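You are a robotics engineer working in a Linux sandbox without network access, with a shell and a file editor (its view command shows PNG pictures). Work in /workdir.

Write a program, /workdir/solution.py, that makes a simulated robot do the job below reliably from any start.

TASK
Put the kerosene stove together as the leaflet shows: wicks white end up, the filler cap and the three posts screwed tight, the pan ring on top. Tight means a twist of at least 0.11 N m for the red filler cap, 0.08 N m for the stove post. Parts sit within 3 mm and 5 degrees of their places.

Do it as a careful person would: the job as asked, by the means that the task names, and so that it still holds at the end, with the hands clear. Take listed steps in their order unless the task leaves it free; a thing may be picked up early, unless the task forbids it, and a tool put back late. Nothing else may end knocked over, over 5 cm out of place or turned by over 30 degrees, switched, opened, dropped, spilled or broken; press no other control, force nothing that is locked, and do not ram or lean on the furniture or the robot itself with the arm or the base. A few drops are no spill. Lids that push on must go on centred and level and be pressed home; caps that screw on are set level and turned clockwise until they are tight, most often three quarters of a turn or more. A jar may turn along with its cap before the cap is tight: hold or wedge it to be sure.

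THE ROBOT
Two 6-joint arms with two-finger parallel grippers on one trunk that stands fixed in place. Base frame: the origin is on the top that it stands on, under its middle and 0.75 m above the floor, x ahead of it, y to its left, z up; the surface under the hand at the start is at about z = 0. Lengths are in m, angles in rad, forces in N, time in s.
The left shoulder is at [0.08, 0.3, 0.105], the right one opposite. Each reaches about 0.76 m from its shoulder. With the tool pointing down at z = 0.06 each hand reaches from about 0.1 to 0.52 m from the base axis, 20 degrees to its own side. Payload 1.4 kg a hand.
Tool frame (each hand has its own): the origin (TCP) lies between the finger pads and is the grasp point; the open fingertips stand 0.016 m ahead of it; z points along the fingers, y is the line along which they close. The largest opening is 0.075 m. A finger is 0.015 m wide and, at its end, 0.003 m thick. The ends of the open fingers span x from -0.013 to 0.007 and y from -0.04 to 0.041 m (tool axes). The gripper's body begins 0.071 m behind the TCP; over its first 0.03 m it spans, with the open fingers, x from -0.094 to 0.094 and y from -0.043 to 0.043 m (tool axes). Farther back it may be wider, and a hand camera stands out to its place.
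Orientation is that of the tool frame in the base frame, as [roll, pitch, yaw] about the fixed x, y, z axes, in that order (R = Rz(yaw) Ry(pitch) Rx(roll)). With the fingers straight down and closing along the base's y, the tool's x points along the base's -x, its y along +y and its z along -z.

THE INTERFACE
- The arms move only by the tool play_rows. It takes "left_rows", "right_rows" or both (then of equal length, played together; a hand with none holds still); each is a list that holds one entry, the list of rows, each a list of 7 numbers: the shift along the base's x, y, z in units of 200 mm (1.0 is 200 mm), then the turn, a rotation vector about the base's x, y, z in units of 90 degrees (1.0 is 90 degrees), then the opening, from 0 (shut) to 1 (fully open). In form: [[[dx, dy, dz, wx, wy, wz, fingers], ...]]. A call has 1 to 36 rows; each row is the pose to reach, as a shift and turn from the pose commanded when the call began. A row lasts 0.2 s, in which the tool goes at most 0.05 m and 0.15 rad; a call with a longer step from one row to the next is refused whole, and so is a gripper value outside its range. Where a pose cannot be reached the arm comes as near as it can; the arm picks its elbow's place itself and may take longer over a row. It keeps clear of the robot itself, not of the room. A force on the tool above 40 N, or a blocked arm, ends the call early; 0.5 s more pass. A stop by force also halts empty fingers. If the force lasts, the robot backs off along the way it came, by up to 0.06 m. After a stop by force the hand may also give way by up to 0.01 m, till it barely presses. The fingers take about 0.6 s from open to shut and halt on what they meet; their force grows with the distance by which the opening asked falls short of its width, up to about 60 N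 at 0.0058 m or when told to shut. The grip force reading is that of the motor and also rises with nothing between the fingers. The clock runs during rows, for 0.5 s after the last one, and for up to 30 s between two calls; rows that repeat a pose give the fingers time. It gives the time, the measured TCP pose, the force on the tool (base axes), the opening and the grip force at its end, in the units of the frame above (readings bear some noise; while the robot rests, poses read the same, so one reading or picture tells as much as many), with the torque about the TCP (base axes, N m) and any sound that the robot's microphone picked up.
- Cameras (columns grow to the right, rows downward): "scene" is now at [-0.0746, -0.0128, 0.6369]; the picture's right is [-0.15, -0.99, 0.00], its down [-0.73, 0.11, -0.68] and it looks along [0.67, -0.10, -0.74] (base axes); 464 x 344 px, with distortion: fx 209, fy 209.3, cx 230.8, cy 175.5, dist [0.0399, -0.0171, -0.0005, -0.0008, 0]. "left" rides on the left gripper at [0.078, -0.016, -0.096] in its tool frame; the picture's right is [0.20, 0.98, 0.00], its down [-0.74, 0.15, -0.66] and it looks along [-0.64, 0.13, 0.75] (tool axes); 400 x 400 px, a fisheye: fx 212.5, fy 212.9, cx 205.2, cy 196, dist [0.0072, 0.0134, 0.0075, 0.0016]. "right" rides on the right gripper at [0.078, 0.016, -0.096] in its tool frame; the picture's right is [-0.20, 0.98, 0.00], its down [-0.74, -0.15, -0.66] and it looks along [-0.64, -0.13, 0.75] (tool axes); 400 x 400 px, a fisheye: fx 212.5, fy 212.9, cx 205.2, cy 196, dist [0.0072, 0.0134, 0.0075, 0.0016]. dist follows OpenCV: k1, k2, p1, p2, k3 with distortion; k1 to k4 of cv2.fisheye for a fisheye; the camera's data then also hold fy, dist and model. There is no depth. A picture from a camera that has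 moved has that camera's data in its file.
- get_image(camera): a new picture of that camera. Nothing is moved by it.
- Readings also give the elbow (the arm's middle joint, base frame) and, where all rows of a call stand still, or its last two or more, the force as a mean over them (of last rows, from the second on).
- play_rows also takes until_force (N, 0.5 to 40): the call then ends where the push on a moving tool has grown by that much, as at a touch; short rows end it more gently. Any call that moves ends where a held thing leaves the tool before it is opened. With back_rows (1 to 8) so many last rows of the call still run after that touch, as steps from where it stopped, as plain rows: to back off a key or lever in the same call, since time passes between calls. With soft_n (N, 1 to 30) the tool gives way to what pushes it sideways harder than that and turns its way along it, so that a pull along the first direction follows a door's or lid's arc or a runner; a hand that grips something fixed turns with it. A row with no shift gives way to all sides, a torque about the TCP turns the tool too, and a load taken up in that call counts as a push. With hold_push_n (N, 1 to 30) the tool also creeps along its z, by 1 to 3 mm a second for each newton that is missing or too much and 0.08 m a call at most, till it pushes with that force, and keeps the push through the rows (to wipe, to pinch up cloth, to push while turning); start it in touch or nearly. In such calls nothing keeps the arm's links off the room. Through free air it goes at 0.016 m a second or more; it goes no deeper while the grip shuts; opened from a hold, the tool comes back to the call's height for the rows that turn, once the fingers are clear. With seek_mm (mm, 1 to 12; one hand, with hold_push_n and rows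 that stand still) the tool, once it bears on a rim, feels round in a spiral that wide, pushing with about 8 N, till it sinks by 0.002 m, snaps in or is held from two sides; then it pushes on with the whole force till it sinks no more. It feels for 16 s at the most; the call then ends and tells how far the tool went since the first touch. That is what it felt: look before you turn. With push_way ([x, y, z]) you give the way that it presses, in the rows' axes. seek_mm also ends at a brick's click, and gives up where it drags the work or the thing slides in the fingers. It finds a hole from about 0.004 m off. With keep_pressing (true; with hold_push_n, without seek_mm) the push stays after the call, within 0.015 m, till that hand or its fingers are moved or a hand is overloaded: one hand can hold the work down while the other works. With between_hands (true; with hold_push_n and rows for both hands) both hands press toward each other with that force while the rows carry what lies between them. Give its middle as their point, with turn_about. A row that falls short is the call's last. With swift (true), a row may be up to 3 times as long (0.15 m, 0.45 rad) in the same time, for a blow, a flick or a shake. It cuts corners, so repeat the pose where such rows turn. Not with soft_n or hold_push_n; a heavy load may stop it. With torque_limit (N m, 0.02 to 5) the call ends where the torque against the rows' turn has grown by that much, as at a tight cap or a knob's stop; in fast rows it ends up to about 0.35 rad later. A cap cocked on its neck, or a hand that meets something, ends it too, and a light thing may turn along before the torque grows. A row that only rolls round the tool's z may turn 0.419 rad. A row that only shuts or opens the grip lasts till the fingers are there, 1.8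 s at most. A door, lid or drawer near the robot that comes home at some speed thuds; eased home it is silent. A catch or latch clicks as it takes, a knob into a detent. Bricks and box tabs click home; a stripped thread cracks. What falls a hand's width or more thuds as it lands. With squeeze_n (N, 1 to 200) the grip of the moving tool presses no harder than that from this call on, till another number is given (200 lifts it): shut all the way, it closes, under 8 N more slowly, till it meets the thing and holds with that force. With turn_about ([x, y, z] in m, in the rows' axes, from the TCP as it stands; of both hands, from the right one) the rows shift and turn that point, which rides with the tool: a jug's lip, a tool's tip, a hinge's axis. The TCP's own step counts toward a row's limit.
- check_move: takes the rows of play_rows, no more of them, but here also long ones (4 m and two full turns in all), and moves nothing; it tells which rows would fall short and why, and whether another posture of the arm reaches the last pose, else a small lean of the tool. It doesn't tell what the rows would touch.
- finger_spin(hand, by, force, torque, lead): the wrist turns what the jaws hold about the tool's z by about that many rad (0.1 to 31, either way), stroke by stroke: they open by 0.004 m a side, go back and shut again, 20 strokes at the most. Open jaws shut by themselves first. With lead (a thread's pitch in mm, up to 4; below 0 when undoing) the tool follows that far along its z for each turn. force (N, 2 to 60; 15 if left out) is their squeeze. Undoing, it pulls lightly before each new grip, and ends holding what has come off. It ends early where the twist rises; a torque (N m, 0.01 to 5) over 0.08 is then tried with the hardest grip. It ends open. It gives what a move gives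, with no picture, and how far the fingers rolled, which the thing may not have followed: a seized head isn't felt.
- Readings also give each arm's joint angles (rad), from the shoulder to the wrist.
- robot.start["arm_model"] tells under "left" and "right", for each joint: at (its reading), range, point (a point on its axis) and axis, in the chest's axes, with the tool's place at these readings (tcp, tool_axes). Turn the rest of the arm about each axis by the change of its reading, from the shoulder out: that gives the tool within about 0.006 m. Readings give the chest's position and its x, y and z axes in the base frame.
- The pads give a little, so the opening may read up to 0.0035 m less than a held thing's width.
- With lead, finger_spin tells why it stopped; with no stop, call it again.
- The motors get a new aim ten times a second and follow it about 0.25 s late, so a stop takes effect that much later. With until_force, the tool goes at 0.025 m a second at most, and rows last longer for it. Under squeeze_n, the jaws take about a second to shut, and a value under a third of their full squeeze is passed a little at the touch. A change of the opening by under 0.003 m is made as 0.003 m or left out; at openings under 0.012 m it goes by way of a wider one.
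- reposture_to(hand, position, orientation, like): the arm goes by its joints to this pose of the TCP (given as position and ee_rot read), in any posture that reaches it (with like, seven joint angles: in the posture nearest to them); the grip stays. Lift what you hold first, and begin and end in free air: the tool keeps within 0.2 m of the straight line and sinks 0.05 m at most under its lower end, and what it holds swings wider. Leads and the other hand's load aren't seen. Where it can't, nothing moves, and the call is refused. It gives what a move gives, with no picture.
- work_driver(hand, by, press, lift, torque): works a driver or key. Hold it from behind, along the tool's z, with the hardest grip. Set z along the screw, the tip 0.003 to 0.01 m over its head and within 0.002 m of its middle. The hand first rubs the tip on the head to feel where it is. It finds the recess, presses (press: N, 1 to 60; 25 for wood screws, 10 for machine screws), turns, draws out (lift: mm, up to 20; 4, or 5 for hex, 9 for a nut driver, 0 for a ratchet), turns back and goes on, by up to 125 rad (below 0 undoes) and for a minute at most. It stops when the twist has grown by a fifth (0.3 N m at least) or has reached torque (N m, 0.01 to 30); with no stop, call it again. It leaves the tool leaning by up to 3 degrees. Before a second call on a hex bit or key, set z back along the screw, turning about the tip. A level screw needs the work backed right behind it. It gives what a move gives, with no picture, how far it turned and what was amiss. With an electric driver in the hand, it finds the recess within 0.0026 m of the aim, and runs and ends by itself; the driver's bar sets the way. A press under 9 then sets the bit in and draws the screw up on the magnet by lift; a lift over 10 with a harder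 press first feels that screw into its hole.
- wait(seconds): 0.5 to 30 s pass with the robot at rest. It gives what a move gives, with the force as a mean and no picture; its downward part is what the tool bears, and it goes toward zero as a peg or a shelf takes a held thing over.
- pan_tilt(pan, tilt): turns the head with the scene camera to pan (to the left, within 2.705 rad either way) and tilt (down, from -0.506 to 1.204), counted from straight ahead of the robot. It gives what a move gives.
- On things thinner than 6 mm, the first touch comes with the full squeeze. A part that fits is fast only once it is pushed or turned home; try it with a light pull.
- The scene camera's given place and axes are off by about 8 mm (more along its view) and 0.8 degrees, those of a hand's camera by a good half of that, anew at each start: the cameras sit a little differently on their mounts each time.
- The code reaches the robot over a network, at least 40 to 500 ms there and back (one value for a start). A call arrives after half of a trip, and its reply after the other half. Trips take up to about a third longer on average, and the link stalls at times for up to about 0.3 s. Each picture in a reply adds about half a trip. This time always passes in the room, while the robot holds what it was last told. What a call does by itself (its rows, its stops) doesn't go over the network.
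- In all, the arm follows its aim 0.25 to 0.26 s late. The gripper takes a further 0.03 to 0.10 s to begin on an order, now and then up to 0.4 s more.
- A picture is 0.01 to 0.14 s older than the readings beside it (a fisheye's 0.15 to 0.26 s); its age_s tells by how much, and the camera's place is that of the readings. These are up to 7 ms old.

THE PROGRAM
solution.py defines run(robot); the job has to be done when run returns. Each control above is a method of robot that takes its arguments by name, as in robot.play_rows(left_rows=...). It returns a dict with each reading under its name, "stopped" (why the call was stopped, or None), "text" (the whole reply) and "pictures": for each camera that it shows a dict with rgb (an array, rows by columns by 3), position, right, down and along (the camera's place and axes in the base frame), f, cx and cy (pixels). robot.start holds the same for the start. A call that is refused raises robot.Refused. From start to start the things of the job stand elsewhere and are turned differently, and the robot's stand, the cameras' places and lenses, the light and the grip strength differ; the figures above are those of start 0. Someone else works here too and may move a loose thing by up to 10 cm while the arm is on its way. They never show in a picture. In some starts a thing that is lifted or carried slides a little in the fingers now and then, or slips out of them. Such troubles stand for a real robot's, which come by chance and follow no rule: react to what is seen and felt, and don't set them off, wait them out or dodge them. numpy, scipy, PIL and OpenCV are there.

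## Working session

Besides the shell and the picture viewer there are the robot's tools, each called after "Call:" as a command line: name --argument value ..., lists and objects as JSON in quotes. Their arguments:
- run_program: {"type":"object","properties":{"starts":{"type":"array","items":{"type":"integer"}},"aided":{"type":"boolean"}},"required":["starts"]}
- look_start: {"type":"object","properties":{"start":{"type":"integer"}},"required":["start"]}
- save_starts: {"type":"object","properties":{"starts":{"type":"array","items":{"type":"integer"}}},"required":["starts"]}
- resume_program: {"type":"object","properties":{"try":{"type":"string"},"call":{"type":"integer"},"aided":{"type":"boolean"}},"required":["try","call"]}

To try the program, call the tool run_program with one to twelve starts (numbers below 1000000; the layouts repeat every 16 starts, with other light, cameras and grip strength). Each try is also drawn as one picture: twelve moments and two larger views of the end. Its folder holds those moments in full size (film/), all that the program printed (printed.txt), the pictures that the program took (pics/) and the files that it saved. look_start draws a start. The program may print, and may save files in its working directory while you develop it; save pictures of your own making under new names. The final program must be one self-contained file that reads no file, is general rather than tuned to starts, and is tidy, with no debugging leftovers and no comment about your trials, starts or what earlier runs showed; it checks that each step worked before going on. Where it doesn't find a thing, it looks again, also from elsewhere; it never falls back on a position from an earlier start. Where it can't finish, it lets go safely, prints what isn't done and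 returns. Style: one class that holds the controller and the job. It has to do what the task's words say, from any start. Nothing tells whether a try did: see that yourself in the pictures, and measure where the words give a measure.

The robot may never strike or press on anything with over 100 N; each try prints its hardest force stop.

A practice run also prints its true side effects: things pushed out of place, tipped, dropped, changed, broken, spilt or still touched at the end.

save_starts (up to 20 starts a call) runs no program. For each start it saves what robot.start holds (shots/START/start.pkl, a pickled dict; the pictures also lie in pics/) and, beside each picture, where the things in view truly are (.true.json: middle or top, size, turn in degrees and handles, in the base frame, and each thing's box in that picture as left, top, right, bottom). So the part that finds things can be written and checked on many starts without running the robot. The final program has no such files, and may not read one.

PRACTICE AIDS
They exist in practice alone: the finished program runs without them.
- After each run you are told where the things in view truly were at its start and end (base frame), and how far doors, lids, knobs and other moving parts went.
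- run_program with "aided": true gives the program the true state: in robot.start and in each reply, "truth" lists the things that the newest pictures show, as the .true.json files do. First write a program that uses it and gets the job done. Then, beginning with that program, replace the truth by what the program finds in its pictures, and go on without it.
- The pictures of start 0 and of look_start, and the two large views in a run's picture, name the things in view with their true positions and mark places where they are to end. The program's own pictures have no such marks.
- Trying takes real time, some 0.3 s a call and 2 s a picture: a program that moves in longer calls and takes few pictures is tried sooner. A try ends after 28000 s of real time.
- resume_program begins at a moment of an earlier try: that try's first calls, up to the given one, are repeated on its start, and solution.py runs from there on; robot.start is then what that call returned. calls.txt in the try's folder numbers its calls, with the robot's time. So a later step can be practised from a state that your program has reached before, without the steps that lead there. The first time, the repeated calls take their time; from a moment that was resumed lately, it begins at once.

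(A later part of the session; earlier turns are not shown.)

```bash
cd /workdir && mkdir -p old && cp -r src old/src_027 && cp solution.py old/prog_027.py; awk '/=== PICK/{f=1} f' runs/027_start127/log.txt | cut -c1-230 | head -90
```

```text
[26] === PICK cap left score -1.85 pitch 32 az 20 -30 sweep 120 [ 45.1 184.8  -0. ] t 51.4
[27]   !! play_rows {'stopped': 'stopped in row 12 (left hand): the force on the tool passed its limit at 40 N (the readings are from after the stop); the commanded pose is now the measured one', 'stops so far': '1, the hardest at
[27] PRINT the left hand was stopped on its way
[28]   !! play_rows {'stops so far': '1, the hardest at 40 N'}
[28] set_fingers calls 1 cpu 0.0 ('left', 'gap', 0.048, 0.0)
[29]   !! play_rows {'stops so far': '1, the hardest at 40 N'}
[29] lift calls 1 cpu 0.0 ('left', 0.04, 'z', 0.154)
[30]   !! play_rows {'stops so far': '1, the hardest at 40 N'}
[30] travel calls 1 cpu 0.0 ('left', array([-2.4,  1.9,  4.2]), 't', 84.9)
[31]   !! play_rows {'stops so far': '1, the hardest at 40 N'}
[31] travel calls 1 cpu 0.0 ('right', array([ 1.4, -0.4, -2.1]), 't', 87.5)
[33] find_stove calls 4 cpu 0.2 (array([270.2,  -2.7,   9. ,  -0. ,   0. ,  -0.3]), 'reg 220/253 263/294 183/226 147/160')
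[33] === PICK cap left score -1.86 pitch 32 az 20 -30 sweep 120 [ 46.6 185.3  -0. ] t 87.5
[34]   !! play_rows {'stops so far': '1, the hardest at 40 N'}
[34] travel calls 1 cpu 0.5 ('left', array([-3.6,  0.5,  2.8]), 't', 92.5)
[36]   !! play_rows {'stops so far': '1, the hardest at 40 N'}
[36] glide calls 1 cpu 0.0 ('left', True, array([ 0.6,  0.3,  7.1, -0.2, -1.2, -0.5]))
[36] settle calls 0 cpu 0.0 [ 0.7  0.2  9.2 -0.2 -1.2 -0.5]
[37]   !! play_rows {'stops so far': '1, the hardest at 40 N'}
[37] set_fingers calls 1 cpu 0.0 ('left', 'gap', 0.029, 30.1)
[37] picked cert 0.68 [ 47.9 184.3  -0.1   0.   -0.   20.3] gap 0.029  
[38]   !! play_rows {'stops so far': '1, the hardest at 40 N'}
[38] lift calls 1 cpu 0.0 ('left', 0.045, 'z', 0.083)
[39]   !! play_rows {'stops so far': '1, the hardest at 40 N'}
[39] travel calls 1 cpu 0.0 ('right', array([-0.5, -0.7,  1.9]), 't', 104.3)
[41]   !! play_rows {'stops so far': '1, the hardest at 40 N'}
[41] travel calls 1 cpu 0.7 ('left', array([-1.2, -3.7, -0.3]), 't', 109.3)
[43]   !! play_rows {'stops so far': '1, the hardest at 40 N'}
[43] glide calls 1 cpu 0.0 ('left', True, array([-0.8, -2. ,  0. , -0.1, -0.1, -0.3]))
[45] find_held calls 2 cpu 0.6 ('reg 341/431 344/433 310/405 366/464', [(39, 45), (24, 29)], 'at', array([-100.8,   -0.9,   82.4,    0.2,   -0. ,  -30.3]), 'pinch', array([ 2.1, -0.2, 21.9]), '', '')
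[46]   !! play_rows {'stops so far': '1, the hardest at 40 N'}
[47]   !! play_rows {'stops so far': '1, the hardest at 40 N'}
[47] settle calls 2 cpu 0.0 [ 0.1 -0.5  1.5  2.7 -1.4 -0.9]
[49] find_held calls 2 cpu 0.6 ('reg 322/423 376/465', [(37, 45), (25, 26)], 'at', array([-95.5,  -0.5,  84. ,   1.1,  -1.8, -30.6]), 'pinch', array([ 2.2, -0.1, 21.8]), '', '')
[50]   !! play_rows {'stops so far': '1, the hardest at 40 N'}
[50] settle calls 1 cpu 0.0 [-0.  -0.7  0.5  2.6 -1.2 -0.7]
[52] find_held calls 2 cpu 0.6 ('reg 316/419 367/464', [(34, 46), (24, 26)], 'at', array([-96.8,  -0.7,  83.7,   1. ,  -1.6, -30.9]), 'pinch', array([ 2.4, -0.2, 21.7]), '', '')
[52] settle calls 0 cpu 0.0 [ 0.2 -0.2  0.7  2.6 -1.4 -0.8]
[53]   !! play_rows {'stops so far': '1, the hardest at 40 N'}
[54]   !! play_rows {'stops so far': '1, the hardest at 40 N'}
[54] glide calls 1 cpu 0.0 ('left', True, array([ 0.6,  0.4,  3.2, -0.1, -1.3, -0.4]))
[56] find_held calls 2 cpu 0.6 ('reg 228/292 349/435', [(44, 46), (24, 25)], 'at', array([-96.7,   0.1,  66.6,   0.6,  -0.2, -30.7]), 'pinch', array([ 2.1,  0. , 21.7]), '', '')
[56] put calls 18 cpu 3.4 ('t', 123.0)
[57]   !! play_rows {'stops so far': '1, the hardest at 40 N'}
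[57] travel calls 1 cpu 0.5 ('right', array([ 2.2,  0. , -3.5]), 't', 128.4)
[58]   !! play_rows {'stops so far': '1, the hardest at 40 N'}
[58] stroke calls 1 cpu 0.0 (True, 59, '', 59, 'gap', 0.029, array([ 1.4,  0.9,  6.3,  0.5, -0. ]), 't', 131.7)
[59]   !! play_rows {'stops so far': '1, the hardest at 40 N'}
[60]   !! play_rows {'stops so far': '1, the hardest at 40 N'}
[60] stroke calls 2 cpu 0.0 (True, 119, '', 178, 'gap', 0.0293, array([-0.1, -0.4,  3.8,  0.5,  0.1]), 't', 141.5)
[61]   !! play_rows {'stops so far': '1, the hardest at 40 N'}
[62]   !! play_rows {'stops so far': '1, the hardest at 40 N'}
[62] stroke calls 2 cpu 0.0 (True, 119, '', 296, 'gap', 0.0295, array([ 0. , -0.3,  2.2,  0.2,  0.2]), 't', 151.2)
[63]   !! play_rows {'stops so far': '1, the hardest at 40 N'}
[64]   !! play_rows {'stops so far': '1, the hardest at 40 N'}
[64] stroke calls 2 cpu 0.0 (True, 118, '', 415, 'gap', 0.0293, array([ 0.9, -0.2,  2. ,  0.7, -0. ]), 't', 161.0)
[65]   !! play_rows {'stops so far': '1, the hardest at 40 N'}
[66]   !! play_rows {'stops so far': '1, the hardest at 40 N'}
[66] stroke calls 2 cpu 0.0 (True, 119, '', 534, 'gap', 0.0295, array([ 0.8,  0.2,  1.1,  0.7, -0. ]), 't', 170.7)
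[67]   !! play_rows {'stops so far': '1, the hardest at 40 N'}
[68]   !! play_rows {'stops so far': '1, the hardest at 40 N'}
[68] stroke calls 2 cpu 0.0 (True, 119, '', 652, 'gap', 0.029, array([ 0.8, -0.5,  1.4,  0.5, -0.2]), 't', 180.5)
[69]   !! play_rows {'stops so far': '1, the hardest at 40 N'}
[70]   !! play_rows {'stops so far': '1, the hardest at 40 N'}
[70] stroke calls 2 cpu 0.0 (True, 119, '', 771, 'gap', 0.0293, array([-0. , -0.3,  0.5,  0.3, -0.3]), 't', 190.2)
[71]   !! play_rows {'stops so far': '1, the hardest at 40 N'}
[72]   !! play_rows {'stops so far': '1, the hardest at 40 N'}
[72] stroke calls 2 cpu 0.0 (True, 118, '', 889, 'gap', 0.0288, array([ 0.6, -0.2, -0.7,  0.5, -0.1]), 't', 200.2)
[73]   !! play_rows {'stops so far': '1, the hardest at 40 N'}
[74]   !! play_rows {'stops so far': '1, the hardest at 40 N'}
[74] stroke calls 2 cpu 0.0 (True, 118, '', 1008, 'gap', 0.0288, array([ 0.8,  1.2, -0.8,  0.9,  0.3]), 't', 209.8)
[75]   !! play_rows {'stops so far': '1, the hardest at 40 N'}
[76]   !! play_rows {'stops so far': '1, the hardest at 40 N'}
[76] stroke calls 2 cpu 0.0 (True, 119, 'F', 1127, 'gap', 0.0285, array([ 0.5, -0.3, -1.6,  0.3, -0. ]), 't', 226.8)
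[77]   !! play_rows {'stops so far': '1, the hardest at 40 N'}
[78]   !! play_rows {'stops so far': '1, the hardest at 40 N'}
[78] stroke calls 2 cpu 0.0 (True, 59, 'F', 1186, 'gap', 0.0288, array([-0.5,  1.4, -3.2,  0.7,  0.4]), 't', 239.1)
[79]   !! play_rows {'stops so far': '1, the hardest at 40 N'}
[80]   !! play_rows {'stopped': 'stopped in row 9 (left hand): the torque grew by the amount asked; the commanded pose is now the measured one', 'stops so far': '1, the hardest at 40 N', 'stopped in row 9 (left hand)': 'the torque
[80] stroke calls 2 cpu 0.0 (False, 15, 'F', 1201, 'gap', 0.0288, array([ 0.4, -0.4, -3.2, -0.6, -0.2]), 't', 246.2)
[81]   !! play_rows {'stops so far': '1, the hardest at 40 N'}
[82]   !! play_rows {'stops so far': '1, the hardest at 40 N'}
[82] stroke calls 2 cpu 0.0 (True, 58, 'X', 1259, 'gap', 0.0288, array([ 3.4, -2.6, -6.8, -0.7,  0.2]), 't', 254.3)
[83]   !! play_rows {'stops so far': '1, the hardest at 40 N'}
[84]   !! play_rows {'stops so far': '1, the hardest at 40 N'}
[84] stroke calls 2 cpu 0.0 (True, 56, 'X', 1315, 'gap', 0.0285, array([14.6,  3.9, -5.8,  0.3, -1.6]), 't', 263.1)
[85]   !! play_rows {'stops so far': '1, the hardest at 40 N'}
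[85] set_fingers calls 1 cpu 0.0 ('left', 'gap', 0.0387, 0.8)
[86]   !! play_rows {'stops so far': '1, the hardest at 40 N'}
[86] lift calls 1 cpu 0.0 ('left', 0.04, 'z', 0.119)
```

View /workdir/runs/027_start127/film.png

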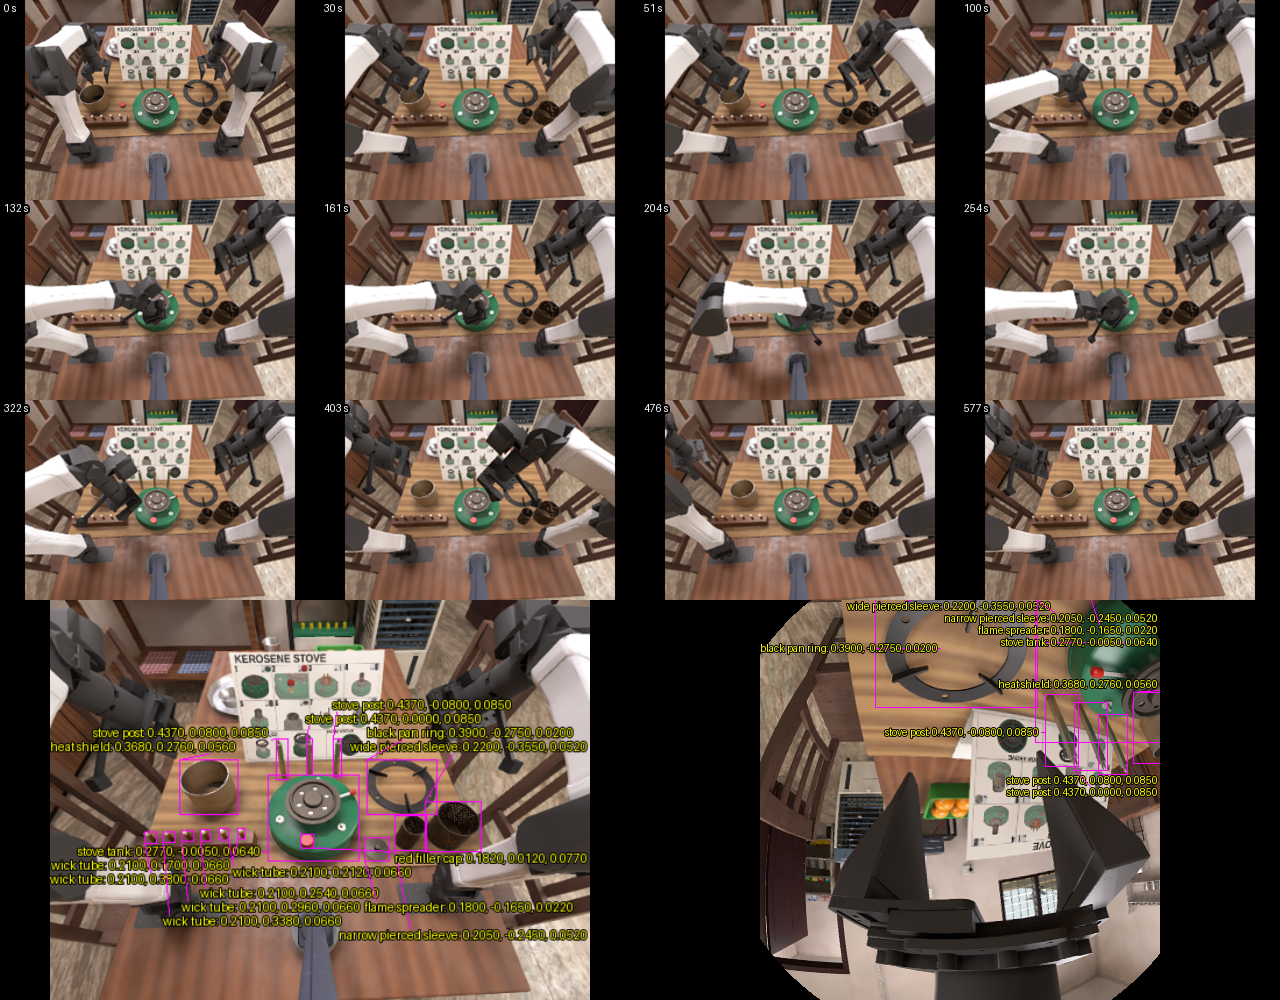

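```bash
cd /workdir && grep -v "'stops so far': '1, the hardest at 40 N'}$" runs/027_start127/log.txt | sed 's/array//g; s/  */ /g' > tmp/l.txt; grep -n "survey" tmp/l.txt | cut -c1-700; awk '/^\[86\]/{f=1} f' tmp/l.txt | cut -c1-200 | grep -v "travel calls" | head -60; grep "^\[27\]" tmp/l.txt | cut -c1-900
```

```text
15:[26] survey calls 0 cpu 22.7 [('ring', ([ 119. , -273.5])), ('shield', ([ 63.4, 320.5])), ('wide', ([ -50.2, -353.3])), ('narrow', ([ -64.6, -245. ])), ('spreader', ([ -89.9, -164.8])), ('post', ([166.5, -80. ])), ('post', ([166.7, 79.9])), ('post', ([166.7, -0.2])), ('cap', ([ 45.1, 184.8])), ('wick', ([-59.9, 169.9])), ('wick', ([-60. , 211.7])), ('wick', ([-60., 254.])), ('wick', ([-60., 296.])), ('wick', ([-60.6, 380. ])), ('wick', ([-60.1, 337.7]))]
[86] lift calls 1 cpu 0.0 ('left', 0.04, 'z', 0.119)
[88] PRINT the filler cap isn't at its site
[88] SEAT cap reg UNSURE195/405 135/175 cert 0.02 [-0.9 -0.4 -1.1 0. -0.1 0. ] mine [270.1 -2.9 -0.2] t 267.0 
[89] set_fingers calls 1 cpu 0.0 ('left', 'gap', 0.0385, 0.0)
[90] lift calls 1 cpu 0.0 ('left', 0.04, 'z', 0.154)
[93] find_stove calls 3 cpu 0.2 (([275.7, -6.6, 9. , 0. , -0. , -1.1]), 'reg 121/167 135/175')
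[96] PRINT the filler cap isn't at its site
[96] SEAT cap reg 310/443 134/175 cert 0.01 [-0.4 0.2 -2.6 0. -0. 0. ] mine [275.7 -6.6 -1.1] t 280.7 
[105] look_for calls 9 cpu 1.4 [('cap', ([-84.3, 165.1, -0. , 0. , -0. , 1.1]))]
[105] === PICK cap left score -2.22 pitch 32 az 30 0 sweep 60 [-84.3 165.1 -0. ] t 297.9
[107] picked cert 0.13 [-84.9 164.4 -0.1 0. -0. 31.1] gap 0.0495 
[107] PRINT the filler cap isn't where it was
[108] set_fingers calls 1 cpu 0.0 ('left', 'gap', 0.0495, 0.3)
[109] lift calls 1 cpu 0.0 ('left', 0.04, 'z', 0.104)
[113] find_stove calls 4 cpu 0.7 (([276.9, -7.3, 9. , 0. , 0. , -1.1]), 'reg 153/193 135/176')
[130] look_for calls 17 cpu 2.4 [('cap', ([-81.1, 164.3, 0. , -0. , -0. , 1.1]))]
[130] === PICK cap left score -2.24 pitch 32 az 30 0 sweep 60 [-81.1 164.3 0. ] t 353.8
[132] picked cert 0.08 [-80.4 162.9 -0. 0. 0. 31.1] gap 0.0495 
[132] PRINT the filler cap isn't where it was
[133] set_fingers calls 1 cpu 0.0 ('left', 'gap', 0.0495, 0.0)
[134] lift calls 1 cpu 0.0 ('left', 0.04, 'z', 0.103)
[138] find_stove calls 4 cpu 0.8 (([277. , -7.7, 9. , 0. , -0. , -1.5]), 'reg 158/200 130/174')
[170] look_for calls 32 cpu 5.4 []
[170] PRINT no filler cap is to be found
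[174] find_stove calls 4 cpu 0.2 (([277.2, -7.9, 9. , -0. , 0. , -1.8]), 'reg 153/201 132/175')
[206] look_for calls 32 cpu 5.3 []
[206] PRINT no filler cap is to be found
[209] find_stove calls 3 cpu 0.2 (([277.2, -7.8, 9. , -0. , -0. , -1.8]), 'reg 162/206 132/174')
[212] PRINT the filler cap isn't at its site
[212] SEAT cap reg 304/438 134/174 cert 0.02 [-0.3 0.2 -3. 0. 0. 0. ] mine [277.2 -7.8 -1.8] t 523.7 
[229] look_for calls 17 cpu 2.5 [('cap', ([-88.8, 164.3, 0. , -0. , 0. , 1.8]))]
[229] === PICK cap left score -2.04 pitch 32 az 30 0 sweep 60 [-88.8 164.3 0. ] t 558.8
[231] picked cert 0.15 [-88.6 164.1 -0. 0. -0. 31.8] gap 0.047 
[231] PRINT the filler cap isn't where it was
[231] PRINT Stopped: the filler cap can't be fitted. Not fitted: filler cap, wick, wick, wick, wick, wick, wick, narrow sleeve, wide sleeve, flame spreader, post, post, post, heat shield, pan ring.
[233] PRINT calls 233 pics 90 real 1324 cpu 56 MB 324
[27] !! play_rows {'stopped': 'stopped in row 12 (left hand): the force on the tool passed its limit at 40 N (the readings are from after the stop); the commanded pose is now the measured one', 'stops so far': '1, the hardest at 40 N', 'stopped in row 12 (left hand)': 'the force on the tool passed its limit at 40 N (the readings are from after the stop); the commanded pose is now the measured one'}
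[27] PRINT the left hand was stopped on its way
```

```bash
cd /workdir && sed 's/array//g; s/  */ /g' runs/027_start117/log.txt > tmp/l2.txt; awk '/=== PICK post/{n++} n>=2' tmp/l2.txt | cut -c1-190 | head -120
```

```text
[416] === PICK post left score 1.32 pitch 50 az -63 -50 sweep 120 [167.6 0.1 -0. ] t 1007.8
[417] travel calls 1 cpu 0.6 ('left', ([0.8, 2.9, 1.6]), 't', 1014.4)
[419] glide calls 1 cpu 0.0 ('left', True, ([ 4.3, -0.4, -1.8, 0.1, -0.1, 0.3]))
[420] settle calls 1 cpu 0.0 [ 1.2 0.9 -1.9 -0.1 1.6 1.2]
[421] set_fingers calls 1 cpu 0.0 ('left', 'gap', 0.0144, 32.9)
[421] picked cert 0.68 [168. -2.2 -0.2 0. -0. -59.9] gap 0.0144 
[422] lift calls 1 cpu 0.0 ('left', 0.045, 'z', 0.176)
[423] travel calls 1 cpu 0.5 ('right', ([0.5, 1. , 2.5]), 't', 1029.2)
[425] travel calls 1 cpu 0.8 ('left', ([-0.1, 3.1, 1.4]), 't', 1034.6)
[427] glide calls 1 cpu 0.0 ('left', True, ([-2.8, 4.3, -0.8, 1.2, 0.7, 0.1]))
[429] find_held calls 2 cpu 1.8 ('reg 345/439 406/499 351/431 351/441', [(148, 178), (121, 129)], 'at', ([-53.9, 85.6, 85. , 0.8, 2.5, -49.1]), 'pinch', ([ 0.9, -0.4, 123.1]), '', '')
[430] glide calls 1 cpu 0.0 ('left', True, ([-3.6, 0.6, 0. , 0.7, 0.3, -0.6]))
[434] settle calls 4 cpu 0.0 [ 0.4 0.4 0.2 1. -0.5 -1. ]
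[436] find_held calls 2 cpu 1.8 ('reg 369/484 348/439', [(139, 181), (47, 133)], 'at', ([-46.9, 82.2, 82.6, 1.8, -0.2, -50.6]), 'pinch', ([ 1.4, -0.2, 125.6]), '', '')
[440] settle calls 4 cpu 0.0 [-0.4 -0.1 0.6 1.3 -0.3 -0.1]
[442] find_held calls 2 cpu 1.8 ('reg 380/491 348/433', [(150, 182), (46, 131)], 'at', ([-45.3, 79.9, 83.6, 1.7, -0.1, -50.3]), 'pinch', ([ 0.9, -0.2, 125.9]), '', '')
[443] settle calls 1 cpu 0.0 [-0.2 0.5 -0.1 2.1 0.5 0. ]
[445] find_held calls 2 cpu 1.7 ('reg 369/491 340/436', [(153, 185), (45, 132)], 'at', ([-47.8, 80.5, 83.1, 2. , 1.3, -49.7]), 'pinch', ([ 1. , -0.2, 125.6]), '', '')
[449] settle calls 4 cpu 0.0 [-0.3 0.7 -0. 3. 0.5 -0.1]
[451] glide calls 1 cpu 0.0 ('left', True, ([ 3.4, -3.5, 9.5, -1.1, -1.9, -0.1]))
[453] find_held calls 2 cpu 1.6 ('reg 386/493 342/434', [(160, 197), (49, 137)], 'at', ([-47.6, 81.3, 70.3, 2.2, 3.2, -49.6]), 'pinch', ([ 1.7, -0.1, 132.1]), '', '')
[453] put calls 31 cpu 10.7 ('t', 1069.6)
[454] travel calls 1 cpu 0.5 ('right', ([ 1.7, -1.3, -1.3]), 't', 1076.7)
[455] stroke calls 1 cpu 0.0 (True, 60, '', 60, 'gap', 0.014, ([ 8.4, -7.2, 6.7, -0.8, -1.7]), 't', 1080.3)
[457] PRINT the left hand has lost its grip on the post
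[458] set_fingers calls 1 cpu 0.0 ('left', 'gap', 0.0277, 0.0)
[459] lift calls 1 cpu 0.0 ('left', 0.04, 'z', 0.246)
[460] travel calls 1 cpu 0.0 ('left', ([ 2.7, -0.8, 3.2]), 't', 1100.3)
[462] find_stove calls 3 cpu 0.5 (([322.3, 3.5, 9. , 0. , 0. , 0.2]), 'reg 294/363 264/306')
[462] === PICK post left score 1.48 pitch 50 az -50 -50 sweep 120 [-45. 77.9 70.3] t 1100.3
[463] travel calls 1 cpu 0.5 ('left', ([ 0.6, -1.8, -0.8]), 't', 1106.1)
[464] picked cert 0.05 [-39.7 84.1 69.6 -0. 0. -54.3] gap 0.0398 
[464] PRINT the post isn't where it was
[465] travel calls 1 cpu 0.0 ('left', ([ 2. , -1.1, -0.6]), 't', 1110.3)
[467] find_stove calls 3 cpu 0.4 (([322.3, 4. , 9. , 0. , 0. , -0.1]), 'reg 330/403 267/306')
[468] travel calls 1 cpu 0.0 ('left', ([-0.1, 1. , 2.3]), 't', 1115.7)
[470] PRINT the post isn't at its site
[470] SEAT post reg 279/370 263/305 cert 0.05 [-0. -9.8 7.3 0.2 0.2 36.6] mine [322.3 4. -0.1] t 1115.7 
[471] travel calls 1 cpu 0.0 ('left', ([ 0.2, -0.9, -1.9]), 't', 1121.2)
[473] travel calls 1 cpu 0.0 ('left', ([-0.2, -1.7, -0.5]), 't', 1124.4)
[475] travel calls 1 cpu 0.0 ('left', ([-1.2, 1.1, 2.2]), 't', 1128.3)
[477] travel calls 1 cpu 0.0 ('right', ([0.9, 0.5, 2.3]), 't', 1132.3)
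[478] look_for calls 8 cpu 1.9 [('post', ([168. , -79.8, 0. , 0. , -0. , -2.2])), ('post', ([ 73.2, 439.5, 0. , -0. , -0. , -19.7]))]
[478] === PICK post left score 1.45 pitch 50 az 40 -50 sweep 120 [ 73.2 439.5 0. ] t 1132.3
[479] travel calls 1 cpu 0.5 ('left', ([3.6, 0.1, 1.6]), 't', 1142.2)
[480] picked cert 0.12 [ 85.5 436.7 -1.7 0.2 0.1 47.4] gap 0.0386 
[480] PRINT the post isn't where it was
[481] set_fingers calls 1 cpu 0.0 ('left', 'gap', 0.0386, 0.1)
[482] lift calls 1 cpu 0.0 ('left', 0.04, 'z', 0.218)
[483] travel calls 1 cpu 0.0 ('left', ([3.5, 1.2, 0.9]), 't', 1151.2)
[484] travel calls 1 cpu 0.0 ('right', ([ 2.8, -0.1, 3.2]), 't', 1154.9)
[486] find_stove calls 4 cpu 0.4 (([322. , 4.1, 9. , 0. , 0. , -0.1]), 'reg 323/387 267/306')
[487] travel calls 1 cpu 0.0 ('left', ([ 1.1, -0.7, 0.1]), 't', 1159.9)
[489] travel calls 1 cpu 0.0 ('left', ([-0. , -1.1, -0.2]), 't', 1163.1)
[491] travel calls 1 cpu 0.0 ('left', ([-0.8, -0.9, 3.3]), 't', 1166.5)
[493] travel calls 1 cpu 0.0 ('left', ([ 1.2, 0.3, -2.3]), 't', 1170.0)
[495] travel calls 1 cpu 0.0 ('left', ([-2. , -0.3, 2. ]), 't', 1173.2)
[497] travel calls 1 cpu 0.0 ('left', ([ 1.9, -1.2, -0.7]), 't', 1176.9)
[499] travel calls 1 cpu 0.0 ('left', ([-1.9, 0.9, 1. ]), 't', 1180.7)
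[500] look_for calls 14 cpu 3.0 [('post', ([168.4, -79.9, 0. , 0. , -0. , -2.2])), ('post', ([177.6, -91.1, 0. , 0. , -0. , 11.5]))]
[500] === PICK post right score -1.68 pitch 42 az 71 60 sweep 120 [177.6 -91.1 0. ] t 1180.7
[501] travel calls 1 cpu 0.0 ('right', ([-0.1, -0.9, 3.8]), 't', 1189.0)
[503] glide calls 1 cpu 0.0 ('right', True, ([ 1.6, 0.8, -3.3, 0.4, 0.7, -0.4]))
[504] settle calls 1 cpu 0.0 [-0.7 0.2 -0.7 0.3 1. -0.4]
[505] set_fingers calls 1 cpu 0.0 ('right', 'gap', 0.014, 32.8)
[505] picked cert 0.68 [168.7 -79. -0.4 -0. -0. 61.7] gap 0.014 
[506] lift calls 1 cpu 0.0 ('right', 0.045, 'z', 0.181)
[507] travel calls 1 cpu 0.0 ('left', ([-1.1, 0.9, 3.1]), 't', 1203.2)
[509] travel calls 1 cpu 0.9 ('right', ([-0.4, -0.2, -2.2]), 't', 1208.6)
[511] glide calls 1 cpu 0.0 ('right', True, ([-0.9, -1. , -0.9, -0.5, 0.3, 0.1]))
[513] find_held calls 2 cpu 1.7 ('reg 339/433 346/410 350/412 332/435', [(184, 193), (124, 129)], 'at', ([-46.7, 75.1, 87.2, 0. , 0.6, 60.3]), 'pinch', ([ 0.7, 1.1, 122.4]), '', '')
[514] settle calls 1 cpu 0.0 [-0.1 0.3 1.5 -1.1 0.9 0.3]
[516] find_held calls 2 cpu 1.7 ('reg 344/400 333/438', [(188, 193), (120, 129)], 'at', ([-45. , 78.4, 88.8, 0.4, 0. , 60.2]), 'pinch', ([ 0.6, 1.1, 122.2]), '', '')
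[516] settle calls 0 cpu 0.0 [ 0.1 0.4 1.3 -1. 0.9 0.2]
[518] glide calls 1 cpu 0.0 ('right', True, ([-0.3, 0.2, 3. , 0.3, -0.2, 0.1]))
[520] find_held calls 2 cpu 1.6 ('reg 334/394 311/419', [(180, 192), (126, 130)], 'at', ([-44.5, 78.2, 68. , -0.1, -0.2, 60.1]), 'pinch', ([ 0.3, 1.2, 123.3]), '', '')
[520] put calls 14 cpu 6.7 ('t', 1223.1)
[521] travel calls 1 cpu 0.4 ('left', ([ 2.6, 0.1, -4.2]), 't', 1229.7)
[522] stroke calls 1 cpu 0.0 (True, 60, '', 60, 'gap', 0.0144, ([-2.5, 4.7, 5.9, 0.7, 0.6]), 't', 1233.2)
[524] stroke calls 2 cpu 0.0 (True, 120, '', 179, 'gap', 0.0144, ([ 0.4, 5.8, 10.2, 1.6, 0.3]), 't', 1243.4)
[526] stroke calls 2 cpu 0.0 (True, 120, '', 299, 'gap', 0.0144, ([ 0.8, 5.5, 10.1, 1.4, 0.2]), 't', 1253.4)
[528] stroke calls 2 cpu 0.0 (True, 120, '', 418, 'gap', 0.0144, ([0.1, 6.2, 9.3, 1.7, 0.4]), 't', 1263.8)
[530] stroke calls 2 cpu 0.0 (True, 120, '', 538, 'gap', 0.0144, ([-0.8, 4.8, 8.9, 1.2, 0.4]), 't', 1274.3)
[532] stroke calls 2 cpu 0.0 (True, 120, '', 658, 'gap', 0.0144, ([-0.5, 4.7, 8. , 1.2, 0.2]), 't', 1284.6)
[534] stroke calls 2 cpu 0.0 (True, 120, '', 778, 'gap', 0.0144, ([0.1, 5. , 8.7, 1.5, 0.2]), 't', 1294.8)
[536] stroke calls 2 cpu 0.0 (True, 119, '', 897, 'gap', 0.0144, ([-1.6, 4.7, 7.1, 1.1, 0.4]), 't', 1305.0)
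[538] stroke calls 2 cpu 0.0 (True, 120, '', 1016, 'gap', 0.0144, ([0.1, 4.8, 6.6, 1.3, 0.2]), 't', 1315.3)
[540] stroke calls 2 cpu 0.0 (True, 120, '', 1136, 'gap', 0.0144, ([0.1, 5. , 5.7, 1.5, 0.3]), 't', 1325.7)
[542] stroke calls 2 cpu 0.0 (True, 119, '', 1256, 'gap', 0.0144, ([-1.5, 4.7, 5.2, 1.2, 0.4]), 't', 1336.1)
[544] stroke calls 2 cpu 0.0 (True, 120, '', 1375, 'gap', 0.0144, ([-1.7, 4.4, 4.7, 1.2, 0.3]), 't', 1346.3)
[546] !! play_rows {'stopped': 'stopped in row 18 (right hand): the torque grew by the amount asked; the commanded pose is now the measured one', 'stopped in row 18 (right hand)': 'the torqu
[546] stroke calls 2 cpu 0.0 (False, 65, 'F', 1440, 'gap', 0.0144, ([ 1.6, 0.4, 3.8, 0. , -0.9]), 't', 1358.1)
[548] stroke calls 2 cpu 0.0 (True, 23, 'X', 1463, 'gap', 0.0148, ([ 0.2, 2.5, 4.7, 0.4, -0.8]), 't', 1364.9)
[550] stroke calls 2 cpu 0.0 (True, 23, 'X', 1486, 'gap', 0.0148, ([ 0.2, 3. , 5.3, 0.5, -0.9]), 't', 1372.1)
[551] set_fingers calls 1 cpu 0.0 ('right', 'gap', 0.0277, 0.1)
[552] lift calls 1 cpu 0.0 ('right', 0.04, 'z', 0.248)
[554] SEAT post reg 272/341 304/365 cert 0.66 [-0.7 -1.1 0.1 -0.2 -0. -0.6] mine [321.5 4. 0.2] t 1376.2 
[554] checkpoint step12
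[554] === PICK post right score 1.52 pitch 50 az 58 50 sweep 120 [168.6 -80.6 0. ] t 1376.2
[555] travel calls 1 cpu 0.5 ('right', ([-1.9, 2.5, 2.1]), 't', 1383.5)
[556] picked cert 0.03 [167. -80. -0. -0. -0. 57.7] gap 0.0398 
[556] PRINT the post isn't where it was
[557] set_fingers calls 1 cpu 0.0 ('right', 'gap', 0.0398, 0.0)
[558] lift calls 1 cpu 0.0 ('right', 0.04, 'z', 0.22)
[559] travel calls 1 cpu 0.0 ('right', ([0. , 0.5, 1.9]), 't', 1391.8)
[561] find_stove calls 3 cpu 0.5 (([321.1, 3.8, 9. , 0. , 0. , 0.4]), 'reg 384/472 280/322')
[562] travel calls 1 cpu 0.0 ('right', ([ 2.1, 2.5, -0.5]), 't', 1396.5)
[564] travel calls 1 cpu 0.0 ('right', ([-0.5, 0.3, 1.1]), 't', 1399.7)
[565] look_for calls 4 cpu 0.9 [('post', ([282.6, 502.4, -0. , -0. , -0. , 1.6]))]
[565] === PICK post left score 0.98 pitch 50 az 2 -50 sweep 60 [282.6 502.4 -0. ] t 1399.7
[566] travel calls 1 cpu 0.4 ('left', ([-1.9, 0.2, -2.1]), 't', 1408.1)
[567] picked cert -0.12 [282.1 499. -0.2 0. -0. 2.2] gap 0.0386 
[567] PRINT the post isn't where it was
[568] set_fingers calls 1 cpu 0.0 ('left', 'gap', 0.0386, 0.0)
[569] lift calls 1 cpu 0.0 ('left', 0.04, 'z', 0.213)
[570] travel calls 1 cpu 0.0 ('left', ([-0.5, -0.5, 1.8]), 't', 1416.8)
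[571] travel calls 1 cpu 0.0 ('right', ([-0.1, -0.7, 1.8]), 't', 1420.0)
[573] find_stove calls 4 cpu 0.5 (([320.5, 3.6, 9. , 0. , 0. , 0.5]), 'reg 383/476 271/310')
[574] travel calls 1 cpu 0.0 ('left', ([-0. , 0.3, -3.7]), 't', 1425.0)
[576] travel calls 1 cpu 0.0 ('left', ([ 0.9, -0.1, 1.5]), 't', 1428.2)
```

```bash
cd /workdir && cat src/c_fit.py && cat src/e_find.py
```

```text
# Matching outlines to pictures

def outline(body, view, spacing):
    """Points and directions along the edges that a body could show to a camera."""
    eye = within(body.pose, spot(view.pose))
    points, ways = [np.zeros((0, 3))], [np.zeros((0, 3))]

    def steps(length, middle, least):
        n = int(np.clip(length * view.focal[0] / np.linalg.norm(eye - middle) / spacing, least, 90))
        return (np.arange(n) + 0.5) / n

    def line(a, b):
        share = steps(np.linalg.norm(b - a), (a + b) / 2, 1)
        points.append(a + np.outer(share, b - a))
        ways.append(np.tile(unit(b - a), (len(share), 1)))

    for d in body.shape.drums:
        reach = np.hypot(eye[0] - d.x, eye[1] - d.y)
        for key, z, r in (("b", d.z0, d.r0), ("t", d.z1, d.r1), ("j", d.z0, d.bore0), ("i", d.z1, d.bore1)):
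            if key in d.edges and (key != "i" or eye[2] - z > 0.15 * reach):
                angle = 2 * np.pi * steps(2 * np.pi * r, [d.x, d.y, z], 8)
                points.append(polar(r, angle, z) + [d.x, d.y, 0])
                ways.append(polar(1, angle + np.pi / 2))
        if "s" in d.edges and reach > 1.1 * d.r0:
            for side in (-1, 1):
                angle = np.arctan2(eye[1] - d.y, eye[0] - d.x) + side * np.arccos(d.r0 / reach)
                line(polar(d.r0, angle, d.z0) + [d.x, d.y, 0], polar(d.r1, angle, d.z1) + [d.x, d.y, 0])
    for a, b in body.shape.lines:
        line(a, b)
    return placed(body.pose, np.vstack(points)), np.vstack(ways) @ body.pose[:3, :3].T


def hidden(points, eye, bodies):
    """Which points lie behind one of the bodies, seen from the eye."""
    out = np.zeros(len(points), bool)
    for body in bodies:
        x, y, z0, z1, outer, bore = body.shape.solids[:, :, None]
        start, slack = within(body.pose, points), 0.0004 - body.halo
        way = within(body.pose, eye) - start
        rise = np.where(np.abs(way[:, 2]) < 1e-6, 1e-6, way[:, 2])
        a, b = (z0 + slack - start[:, 2]) / rise, (z1 - slack - start[:, 2]) / rise
        first, last = np.maximum(np.minimum(a, b), 0), np.minimum(np.maximum(a, b), 1)
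        px, py = start[:, 0] - x, start[:, 1] - y
        nearest = np.clip(-(px * way[:, 0] + py * way[:, 1]) / (way[:, 0] ** 2 + way[:, 1] ** 2 + 1e-12), first, last)
        radius = [np.hypot(px + t * way[:, 0], py + t * way[:, 1]) for t in (nearest, first, last)]
        out |= ((first < last) & (radius[0] < outer - slack) & (np.maximum(*radius[1:]) > bore + slack)).any(0)
    return out


def shown(body, view, world, spacing=4.0):
    """The part of a body's outline that no body hides."""
    points, ways = outline(body, view, spacing)
    keep = ~hidden(points, spot(view.pose), [body] + [other for other in world if other is not body])
    return points[keep], ways[keep]


def across(view, points, ways):
    """The pixels of an outline, and its normals in the picture."""
    pixels = project(view, points)
    along = unit(project(view, points + 1e-4 * ways) - pixels)
    return pixels, np.stack([-along[..., 1], along[..., 0]], -1)


def agreement(view, points, ways, changes, blur):
    """How well an outline lies on the picture's edges after each of the given changes of pose."""
    field = cv2.GaussianBlur(view.grain, (0, 0), blur) * view.free[..., None]
    total = np.zeros(len(changes))
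    for i in range(0, len(changes) if len(points) else 0, 1000):
        part = changes[i:i + 1000]
        pixels, normals = across(view, placed(part, points), ways @ part[:, :3, :3].transpose(0, 2, 1))
        seen, nx, ny = sample(field, pixels), normals[..., 0], normals[..., 1]
        total[i:i + 1000] = (seen[..., 0] * (nx ** 2 - ny ** 2) + 2 * seen[..., 1] * nx * ny).sum(1)
    return total


def wick_probes(body, view, world):
    """Unhidden points on and around a wick, and which of them lie on its brass tube."""
    toward = unit(within(body.pose, spot(view.pose)) * [1, 1, 0])
    z, aside = map(np.ravel, np.meshgrid(np.arange(-0.002, 0.059, 0.004), [-0.007, -0.0025, 0.0025, 0.007]))
    inside = np.abs(aside) < body.shape.radius
    local = np.outer(z, UP) + np.outer(aside, np.cross(UP, toward)) + np.outer(0.004 * inside, toward)
    points = placed(body.pose, local)
    keep = ~hidden(points, spot(view.pose), [other for other in world if other is not body])
    return points[keep], (inside & (z > 0) & (z < 0.052))[keep]


def support(body, poses, views, world, blur=1.0, spacing=4.0):
    """How well the views agree with a body in each of the trial poses: by its outline, and a wick by its colour too."""
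    changes = poses @ inverse(body.pose)
    total = sum(agreement(view, *shown(body, view, world, spacing), changes, blur) for view in views)
    for view in views if body.kind == "wick" else ():
        points, brass = wick_probes(body, view, world)
        seen = sample((view.brass - 0.5) * view.free, project(view, placed(changes, points)))
        total += seen @ np.where(brass, 2.0, -1.0)
    return total


def best_pose(body, poses, views, world, blur=1.0, spacing=4.0):
    return poses[support(body, poses, views, world, blur, spacing).argmax()]


def shared_edges(view, earlier):
    """For each pixel, how much of its edge an earlier picture of the same camera has too."""
    return np.clip((view.grain * earlier.grain).sum(2) / ((view.grain ** 2).sum(2) + 0.02), 0, 1)[..., None]


def best_camera(view, poses, costs, bodies, world, blur, spacing):
    """That of the camera's trial poses from which the bodies agree best with its picture, counting their costs."""
    points, ways = map(np.vstack, zip(*[shown(body, view, world, spacing) for body in bodies]))
    return poses[(agreement(view, points, ways, view.pose @ inverse(poses), blur) - costs).argmax()]


def nearest_edges(view, pixels, normals, reach):
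    """How far along its normal each outline point is from an edge in the picture, and that edge's strength."""
    steps = np.arange(-reach - 1, reach + 1.01, 0.25)
    side = np.c_[normals[:, 1], -normals[:, 0]]
    spots = pixels[:, None] + normals[:, None] * steps[:, None]
    profile = sum(sample(view.smooth, spots + k * side[:, None], cv2.INTER_CUBIC) for k in (-1.2, 0, 1.2)) / 3
    slope = np.linalg.norm(profile[:, 4:] - profile[:, :-4], axis=2)
    steps = steps[3:-3]
    peak = (slope[:, 1:-1] >= slope[:, :-2]) & (slope[:, 1:-1] > slope[:, 2:])
    best = (np.sqrt(slope[:, 1:-1]) * peak * np.exp(-(steps / reach) ** 2)).argmax(1)
    row = np.arange(len(pixels))
    a, b, c = slope[row, best], slope[row, best + 1], slope[row, best + 2]
    offset = steps[best] + 0.125 * np.clip((a - c) / np.minimum(a - 2 * b + c, -1e-6), -1, 1)
    return offset, b * peak[row, best]


def spread(shift=0.0, lean=0.0, rise=None, yaw=None):
    """The covariance of a move."""
    sizes = [shift, shift, shift if rise is None else rise, lean, lean, lean if yaw is None else yaw]
    return np.diag(sizes) ** 2 + 1e-12 * AXES


def fit(views, bodies, spreads, world, reaches, believed=None):
    """Moves cameras and bodies together, each within its spread, until the outlines lie on the pictures' edges.

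    Each body may also look a little thicker or thinner than it is. Each thing is left with the covariance of its
    pose (doubt) and the counts of its visible and matched outline points.
    """
    things = views + bodies
    stiffness = block_diag(*[block_diag(np.linalg.inv(covariance), 0.0003 ** -2) for covariance in spreads])
    total = np.zeros((len(things), 7))
    if believed is not None:
        total[-1, :6] = move_between(believed, bodies[-1].pose)
    for reach in reaches:
        slopes, gaps, weights = [np.zeros((0, len(things), 7))], [[]], [[]]
        for v, view in enumerate(views):
            for b, body in enumerate(bodies, len(views)):
                points, ways = shown(body, view, world)
                keep = in_sight(view, points)
                points = points[keep]
                outward = unit(within(body.pose, points) * [1, 1, 0]) @ body.pose[:3, :3].T * (body.kind != "tank")
                points = points + total[b, 6] * outward
                pixels, normals = across(view, points, ways[keep])
                gap, strength = nearest_edges(view, pixels, normals, reach)
                pull = ((project(view, points + 1e-5 * np.eye(3)[:, None]) - pixels) * normals).sum(2).T / 1e-5
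                slope = np.zeros((len(points), len(things), 7))
                slope[:, v, :6] = -np.c_[pull, np.cross(points - spot(view.pose), pull)]
                slope[:, b] = np.c_[pull, np.cross(points - spot(body.pose), pull), (pull * outward).sum(1)]
                slopes.append(slope)
                gaps.append(gap)
                weights.append(np.clip((strength - 3) / 10, 0, 1))
        slopes, gaps, weights = np.vstack(slopes).reshape(-1, total.size), np.concatenate(gaps), np.concatenate(weights)
        step = np.zeros(total.size)
        for k in range(6):
            trust = weights / (1 + ((gaps - slopes @ step) / (reach * (0.6 if k < 2 else 0.3))) ** 2) / 0.8 ** 2
            normal = (slopes.T * trust) @ slopes + stiffness
            step = np.linalg.solve(normal, (slopes.T * trust) @ gaps - stiffness @ total.ravel())
        total += step.reshape(-1, 7)
        for thing, move in zip(things, step.reshape(-1, 7)):
            thing.pose = moved(thing.pose, move[:6])
    good = (np.abs(gaps - slopes @ step) < 0.8) & (weights > 0.2)
    doubt = np.linalg.inv(normal)
    for i, thing in enumerate(things):
        own = slice(7 * i, 7 * i + 6)
        mine = slopes[:, own].any(1)
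        thing.doubt, thing.visible, thing.matched = doubt[own, own], mine.sum(), good[mine].sum()


def track(body, views, world, covariance):
    """Finds a body near its believed pose: tries many poses, closer and closer, then fits the best of them."""
    believed, root, best = body.pose, np.linalg.cholesky(covariance), np.zeros(6)
    spacing = np.clip(60 * np.sqrt(body.shape.radius * body.shape.height) + 2, 3, 7)
    scatter = np.random.default_rng(0).normal(size=(4, 4000, 6)) * np.linspace(0, 1, 4000)[:, None] ** 0.3
    for steps, scale, blur in zip(scatter, (2.5, 1.2, 0.5, 0.2), (1.8, 1.3, 1.0, 0.8)):
        trials = best + scale * steps
        poses = moved(believed, trials @ root.T)
        choice = (support(body, poses, views, world, blur, spacing) - 6 * np.log1p((trials ** 2).sum(1) / 3)).argmax()
        best, body.pose = trials[choice], poses[choice]
    spreads = [spread()] * len(views) + [covariance * max(1, best @ best / 6)]
    fit(views, [body], spreads, world, (2.5, 2, 1.5, 1.5), believed)


# Finding things

BOARD_LEVEL = 0.009
RACK_LEVEL = 0.027
CERTAIN = 0.4
SYMMETRY = {"post": 60 * DEG, "ring": 120 * DEG}


def board_grid(step):
    """Places on the work top within reach of the arms."""
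    return grid((AXES[0], 0.27, step), (AXES[1], 0.52, step))[:, :3] + [0.37, 0, 0]


def find_tank(view, yaw=0.0, span=np.pi):
    """The tank as the scene camera shows it: a green ring round a burner, broken by its neck, studs and lever."""
    red, green, blue = cv2.GaussianBlur(view.rgb, (0, 0), 1).transpose(2, 0, 1)
    paint = np.clip((green - 1.05 * red) / (green + 10) * 5, 0, 1) * (green > 0.85 * blue)
    places = board_grid(0.006) + BOARD_LEVEL * UP
    ring = np.linspace(0, 2 * np.pi, 24, endpoint=False)
    top, burner, beside = [sample(paint, project(view, places[:, None] + polar(r, ring, z))).mean(1)
                           for r, z in ((0.102, 0.058), (0.045, 0.1), (0.15, 0.03))]
    score = top - burner - beside
    if score.max() < 0.2:
        return None
    tank = make_body("tank", yawed(yaw, places[score.argmax()]))
    tank.pose = best_pose(tank, moved(tank.pose, flat_grid(0.016, 0.002)), [view], [], 0.7, 2)
    trials = tank.pose @ yawed(np.arange(-span, span, 2 * DEG))
    unpainted = np.vstack([NECK + polar(0.006, ring[::3]), LEVER, *(STUDS + polar(0.004, ring[::6, None]))])
    fittings = placed(trials, unpainted)
    open_to_view = ~hidden(fittings.reshape(-1, 3) + 0.002 * UP, spot(view.pose), [tank]).reshape(len(trials), -1)
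    tank.pose = trials[((0.5 - sample(paint, project(view, fittings))) * open_to_view).sum(1).argmax()]
    tank.pose = best_yaw(tank, [view], 8 * DEG, 2)
    fit([view], [tank], [spread(), spread(0.005, rise=0.005, yaw=0.05)], [], (2, 1.5, 1.5))
    tank.pose[2, 3] = BOARD_LEVEL
    return tank


def best_yaw(body, views, span, spacing):
    """A body's pose, turned about its own axis so that the views agree best with it."""
    trials = [make_body(body.kind, body.pose @ yawed(angle)) for angle in np.arange(-span, span, 2 * DEG)]
    scores = [sum(agreement(view, *shown(trial, view, [], spacing), np.eye(4)[None], 0.7)[0] for view in views)
              for trial in trials]
    return trials[np.argmax(scores)].pose


def register(view, marks, others, span):
    """Corrects a camera's pose, off by up to the given angle, by the tank and other marks; tells whether it could."""
    right, down = np.pad(view.pose[:3, :2].T, ((0, 0), (3, 0)))
    moves = grid((right, span, 0.5 * DEG), (down, span, 0.5 * DEG), (AXES[2], 0.1 * span, 0.01))
    marks = [Data(**vars(mark)) for mark in marks]
    world = marks + others
    spreads = [spread(0.12 * span, 0.4 * span), spread()] + [spread(0.0004, 0.002, yaw=0.06)] * (len(marks) - 1)
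    view.pose = best_camera(view, moved(view.pose, moves), 2 * (moves ** 2).sum(1) / span ** 2, marks, world, 1.2, 6)
    fit([view], marks, spreads, world, (5, 4, 3, 3, 2))
    angles = np.arange(-2 * span, 2.01 * span, 0.5 * DEG)
    round_tank = marks[0].pose @ yawed(angles) @ inverse(marks[0].pose)
    view.pose = best_camera(view, round_tank @ view.pose, 3 * (angles / span) ** 2, marks, world, 0.8, 3)
    fit([view], marks, spreads, world, (3, 2, 2, 1.5, 1.5))
    return view.matched > max(45, 0.5 * view.visible)


def scan(kind, views, world, places, rot=np.eye(3), blur=1.5):
    """For each place, how well the views agree with a part there that is upright, or turned as given."""
    score = np.zeros(len(places))
    tiles = np.round(places[:, :2] / (0.053 * blur)) @ [1, 100]
    for tile in np.unique(tiles):
        mine = tiles == tile
        body = make_body(kind, make_pose(places[mine].mean(0), rot))
        count = 20
        for view in views:
            points, ways = shown(body, view, world, 5 + 70 * body.shape.radius)
            visible = in_sight(view, points).sum()
            if visible > 0.3 * len(points):
                score[mine] += agreement(view, points, ways, make_pose(places[mine] - spot(body.pose)), blur)
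                count += visible
        score[mine] /= count ** 0.75
    return score


def scan_wicks(views, world, places):
    """For each place, how clearly the views show an upright wick there: a brass tube with an end that isn't brass."""
    total, count = np.zeros(len(places)), 0.12 * len(views)
    for view in views:
        low, high, tip = [sample(view.brass, project(view, places + z * UP)) for z in (0.032, 0.044, 0.058)]
        seen = in_sight(view, places + 0.04 * UP) & ~hidden(places + 0.04 * UP, spot(view.pose), world)
        total += seen * np.minimum(low, high) * (1 - tip)
        count += seen
    return total / count


def certainty(body, views, world):
    """How clearly the views show a part where it is believed to be; from CERTAIN on, it is there."""
    if body.kind == "wick":
        seen, counts = np.zeros(2), np.ones(2)
        for view in views:
            points, brass = wick_probes(body, view, world)
            nearness = 0.15 ** 2 / ((points - spot(view.pose)) ** 2).sum(1)
            weights = np.array([brass, ~brass]) * in_sight(view, points) * nearness
            seen += weights @ sample(view.brass, project(view, points))
            counts += weights.sum(1)
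        return (seen / counts) @ [1.5, -1.5]
    visible = sum(in_sight(view, shown(body, view, world)[0]).sum() for view in views)
    return support(body, body.pose[None], views, world, 0.7)[0] / (visible + 10)


def refine(body, views, world, span):
    """Corrects the place of an upright part, which may be off by the given distance."""
    body.pose = best_pose(body, moved(body.pose, flat_grid(span, 0.001)), views, world, 0.8, 3)
    if body.kind in SYMMETRY:
        body.pose = best_yaw(body, views, SYMMETRY[body.kind] / 2, 3)
    fit(views, [body], [spread(0.001)] * len(views) + [spread(0.003, rise=0, yaw=0.03)], world, (3, 2, 1.5))


def find_parts(kind, count, views, world):
    """Up to so many parts of a kind that stand on the board, or in the rack."""
    size, racked = SHAPES[kind].radius, kind == "wick"
    places = board_grid(0.0025 if racked else 0.004) + (BOARD_LEVEL + RACK_LEVEL * racked) * UP
    room = distance_to([body for body in world if body.kind != "rack"], places + 0.01 * UP)
    places = places[room > min(0.8 * size + 0.004, 0.05)]
    score = scan_wicks(views, world, places) if racked else scan(kind, views, world, places)
    found = []
    for _ in range(count + 3):
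        body = make_body(kind, make_pose(places[score.argmax()]))
        score[np.linalg.norm(places - spot(body.pose), axis=1) < size + 0.018] = -1
        others = world + found + [make_body("rack", raised(body.pose, -RACK_LEVEL))] * racked
        refine(body, [Data(**vars(view)) for view in views], others, 0.004)
        if certainty(body, views, others) > 0.85 * CERTAIN:
            found.append(body)
        if len(found) == count:
            break
    return found


def relief(world):
    """A map of the height of all things, with a pixel for every 2 mm, centred on the robot."""
    heights = np.full((800, 800), BOARD_LEVEL, np.float32)
    for body in world:
        for x, y, _, top, outer, bore in body.shape.solids.T:
            middle = placed(body.pose, np.array([x, y, top]))
            reach = np.hypot(*(np.indices(heights.shape)[::-1] - 400) * 0.002 - middle[:2, None, None])
            heights[(reach < outer + 0.002) & (reach > bore - 0.002) & (heights < middle[2])] = middle[2]
    return heights


def find_fallen(kind, views, world, place):
    """Like find_parts, for one large part that has fallen near a place and may lie or lean on other things."""
    heights, spots, guesses = relief(world), board_grid(0.008), []
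    spots = spots[np.linalg.norm(spots - place * [1, 1, 0], axis=1) < 0.35]
    for lean, count in [(0, 1), (10, 8), (20, 16), (30, 22), (45, 20)] + [(90, 28)] * (kind != "ring"):
        for rot in turn(polar(lean * DEG, np.arange(count) * 2 * np.pi / count)):
            points = spots[:, None] + skin(kind) @ rot.T
            below = sample(heights, points[..., :2] / 0.002 + 400, cv2.INTER_NEAREST)
            places = spots + np.outer((below - points[..., 2]).max(1), UP)
            score = scan(kind, views, world, places, rot, 2.5)
            guesses.append((score.max(), make_body(kind, make_pose(places[score.argmax()], rot))))
    bodies = [body for _, body in sorted(guesses, key=lambda guess: -guess[0])[:6]]
    for body in bodies:
        track(body, views, world, spread(0.006, 0.1))
        if kind in SYMMETRY:
            body.pose = best_yaw(body, views, SYMMETRY[kind] / 2, 3)
        track(body, views, world, spread(0.002, 0.03))
    best = max(bodies, key=lambda body: certainty(body, views, world))
    return [best] if certainty(best, views, world) > 1.2 * CERTAIN else []


def calibrate(arm):
    """Finds an arm's errors from its sightings, the joint angles at which its camera's pose is known."""
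    q, poses, doubts = map(np.array, zip(*arm.sightings))
    scales = np.linalg.inv(np.linalg.cholesky(doubts + spread(0.0006, 0.002)))

    def misfit(x):
        arm.errors = USUAL_ERRORS + x.reshape(4, 6) * ERROR_SPREAD
        return np.r_[x, (scales @ move_between(eye_pose(arm, q), poses)[..., None]).ravel()]

    misfit(least_squares(misfit, np.zeros(24), loss="soft_l1", f_scale=2, ftol=1e-4).x)
```

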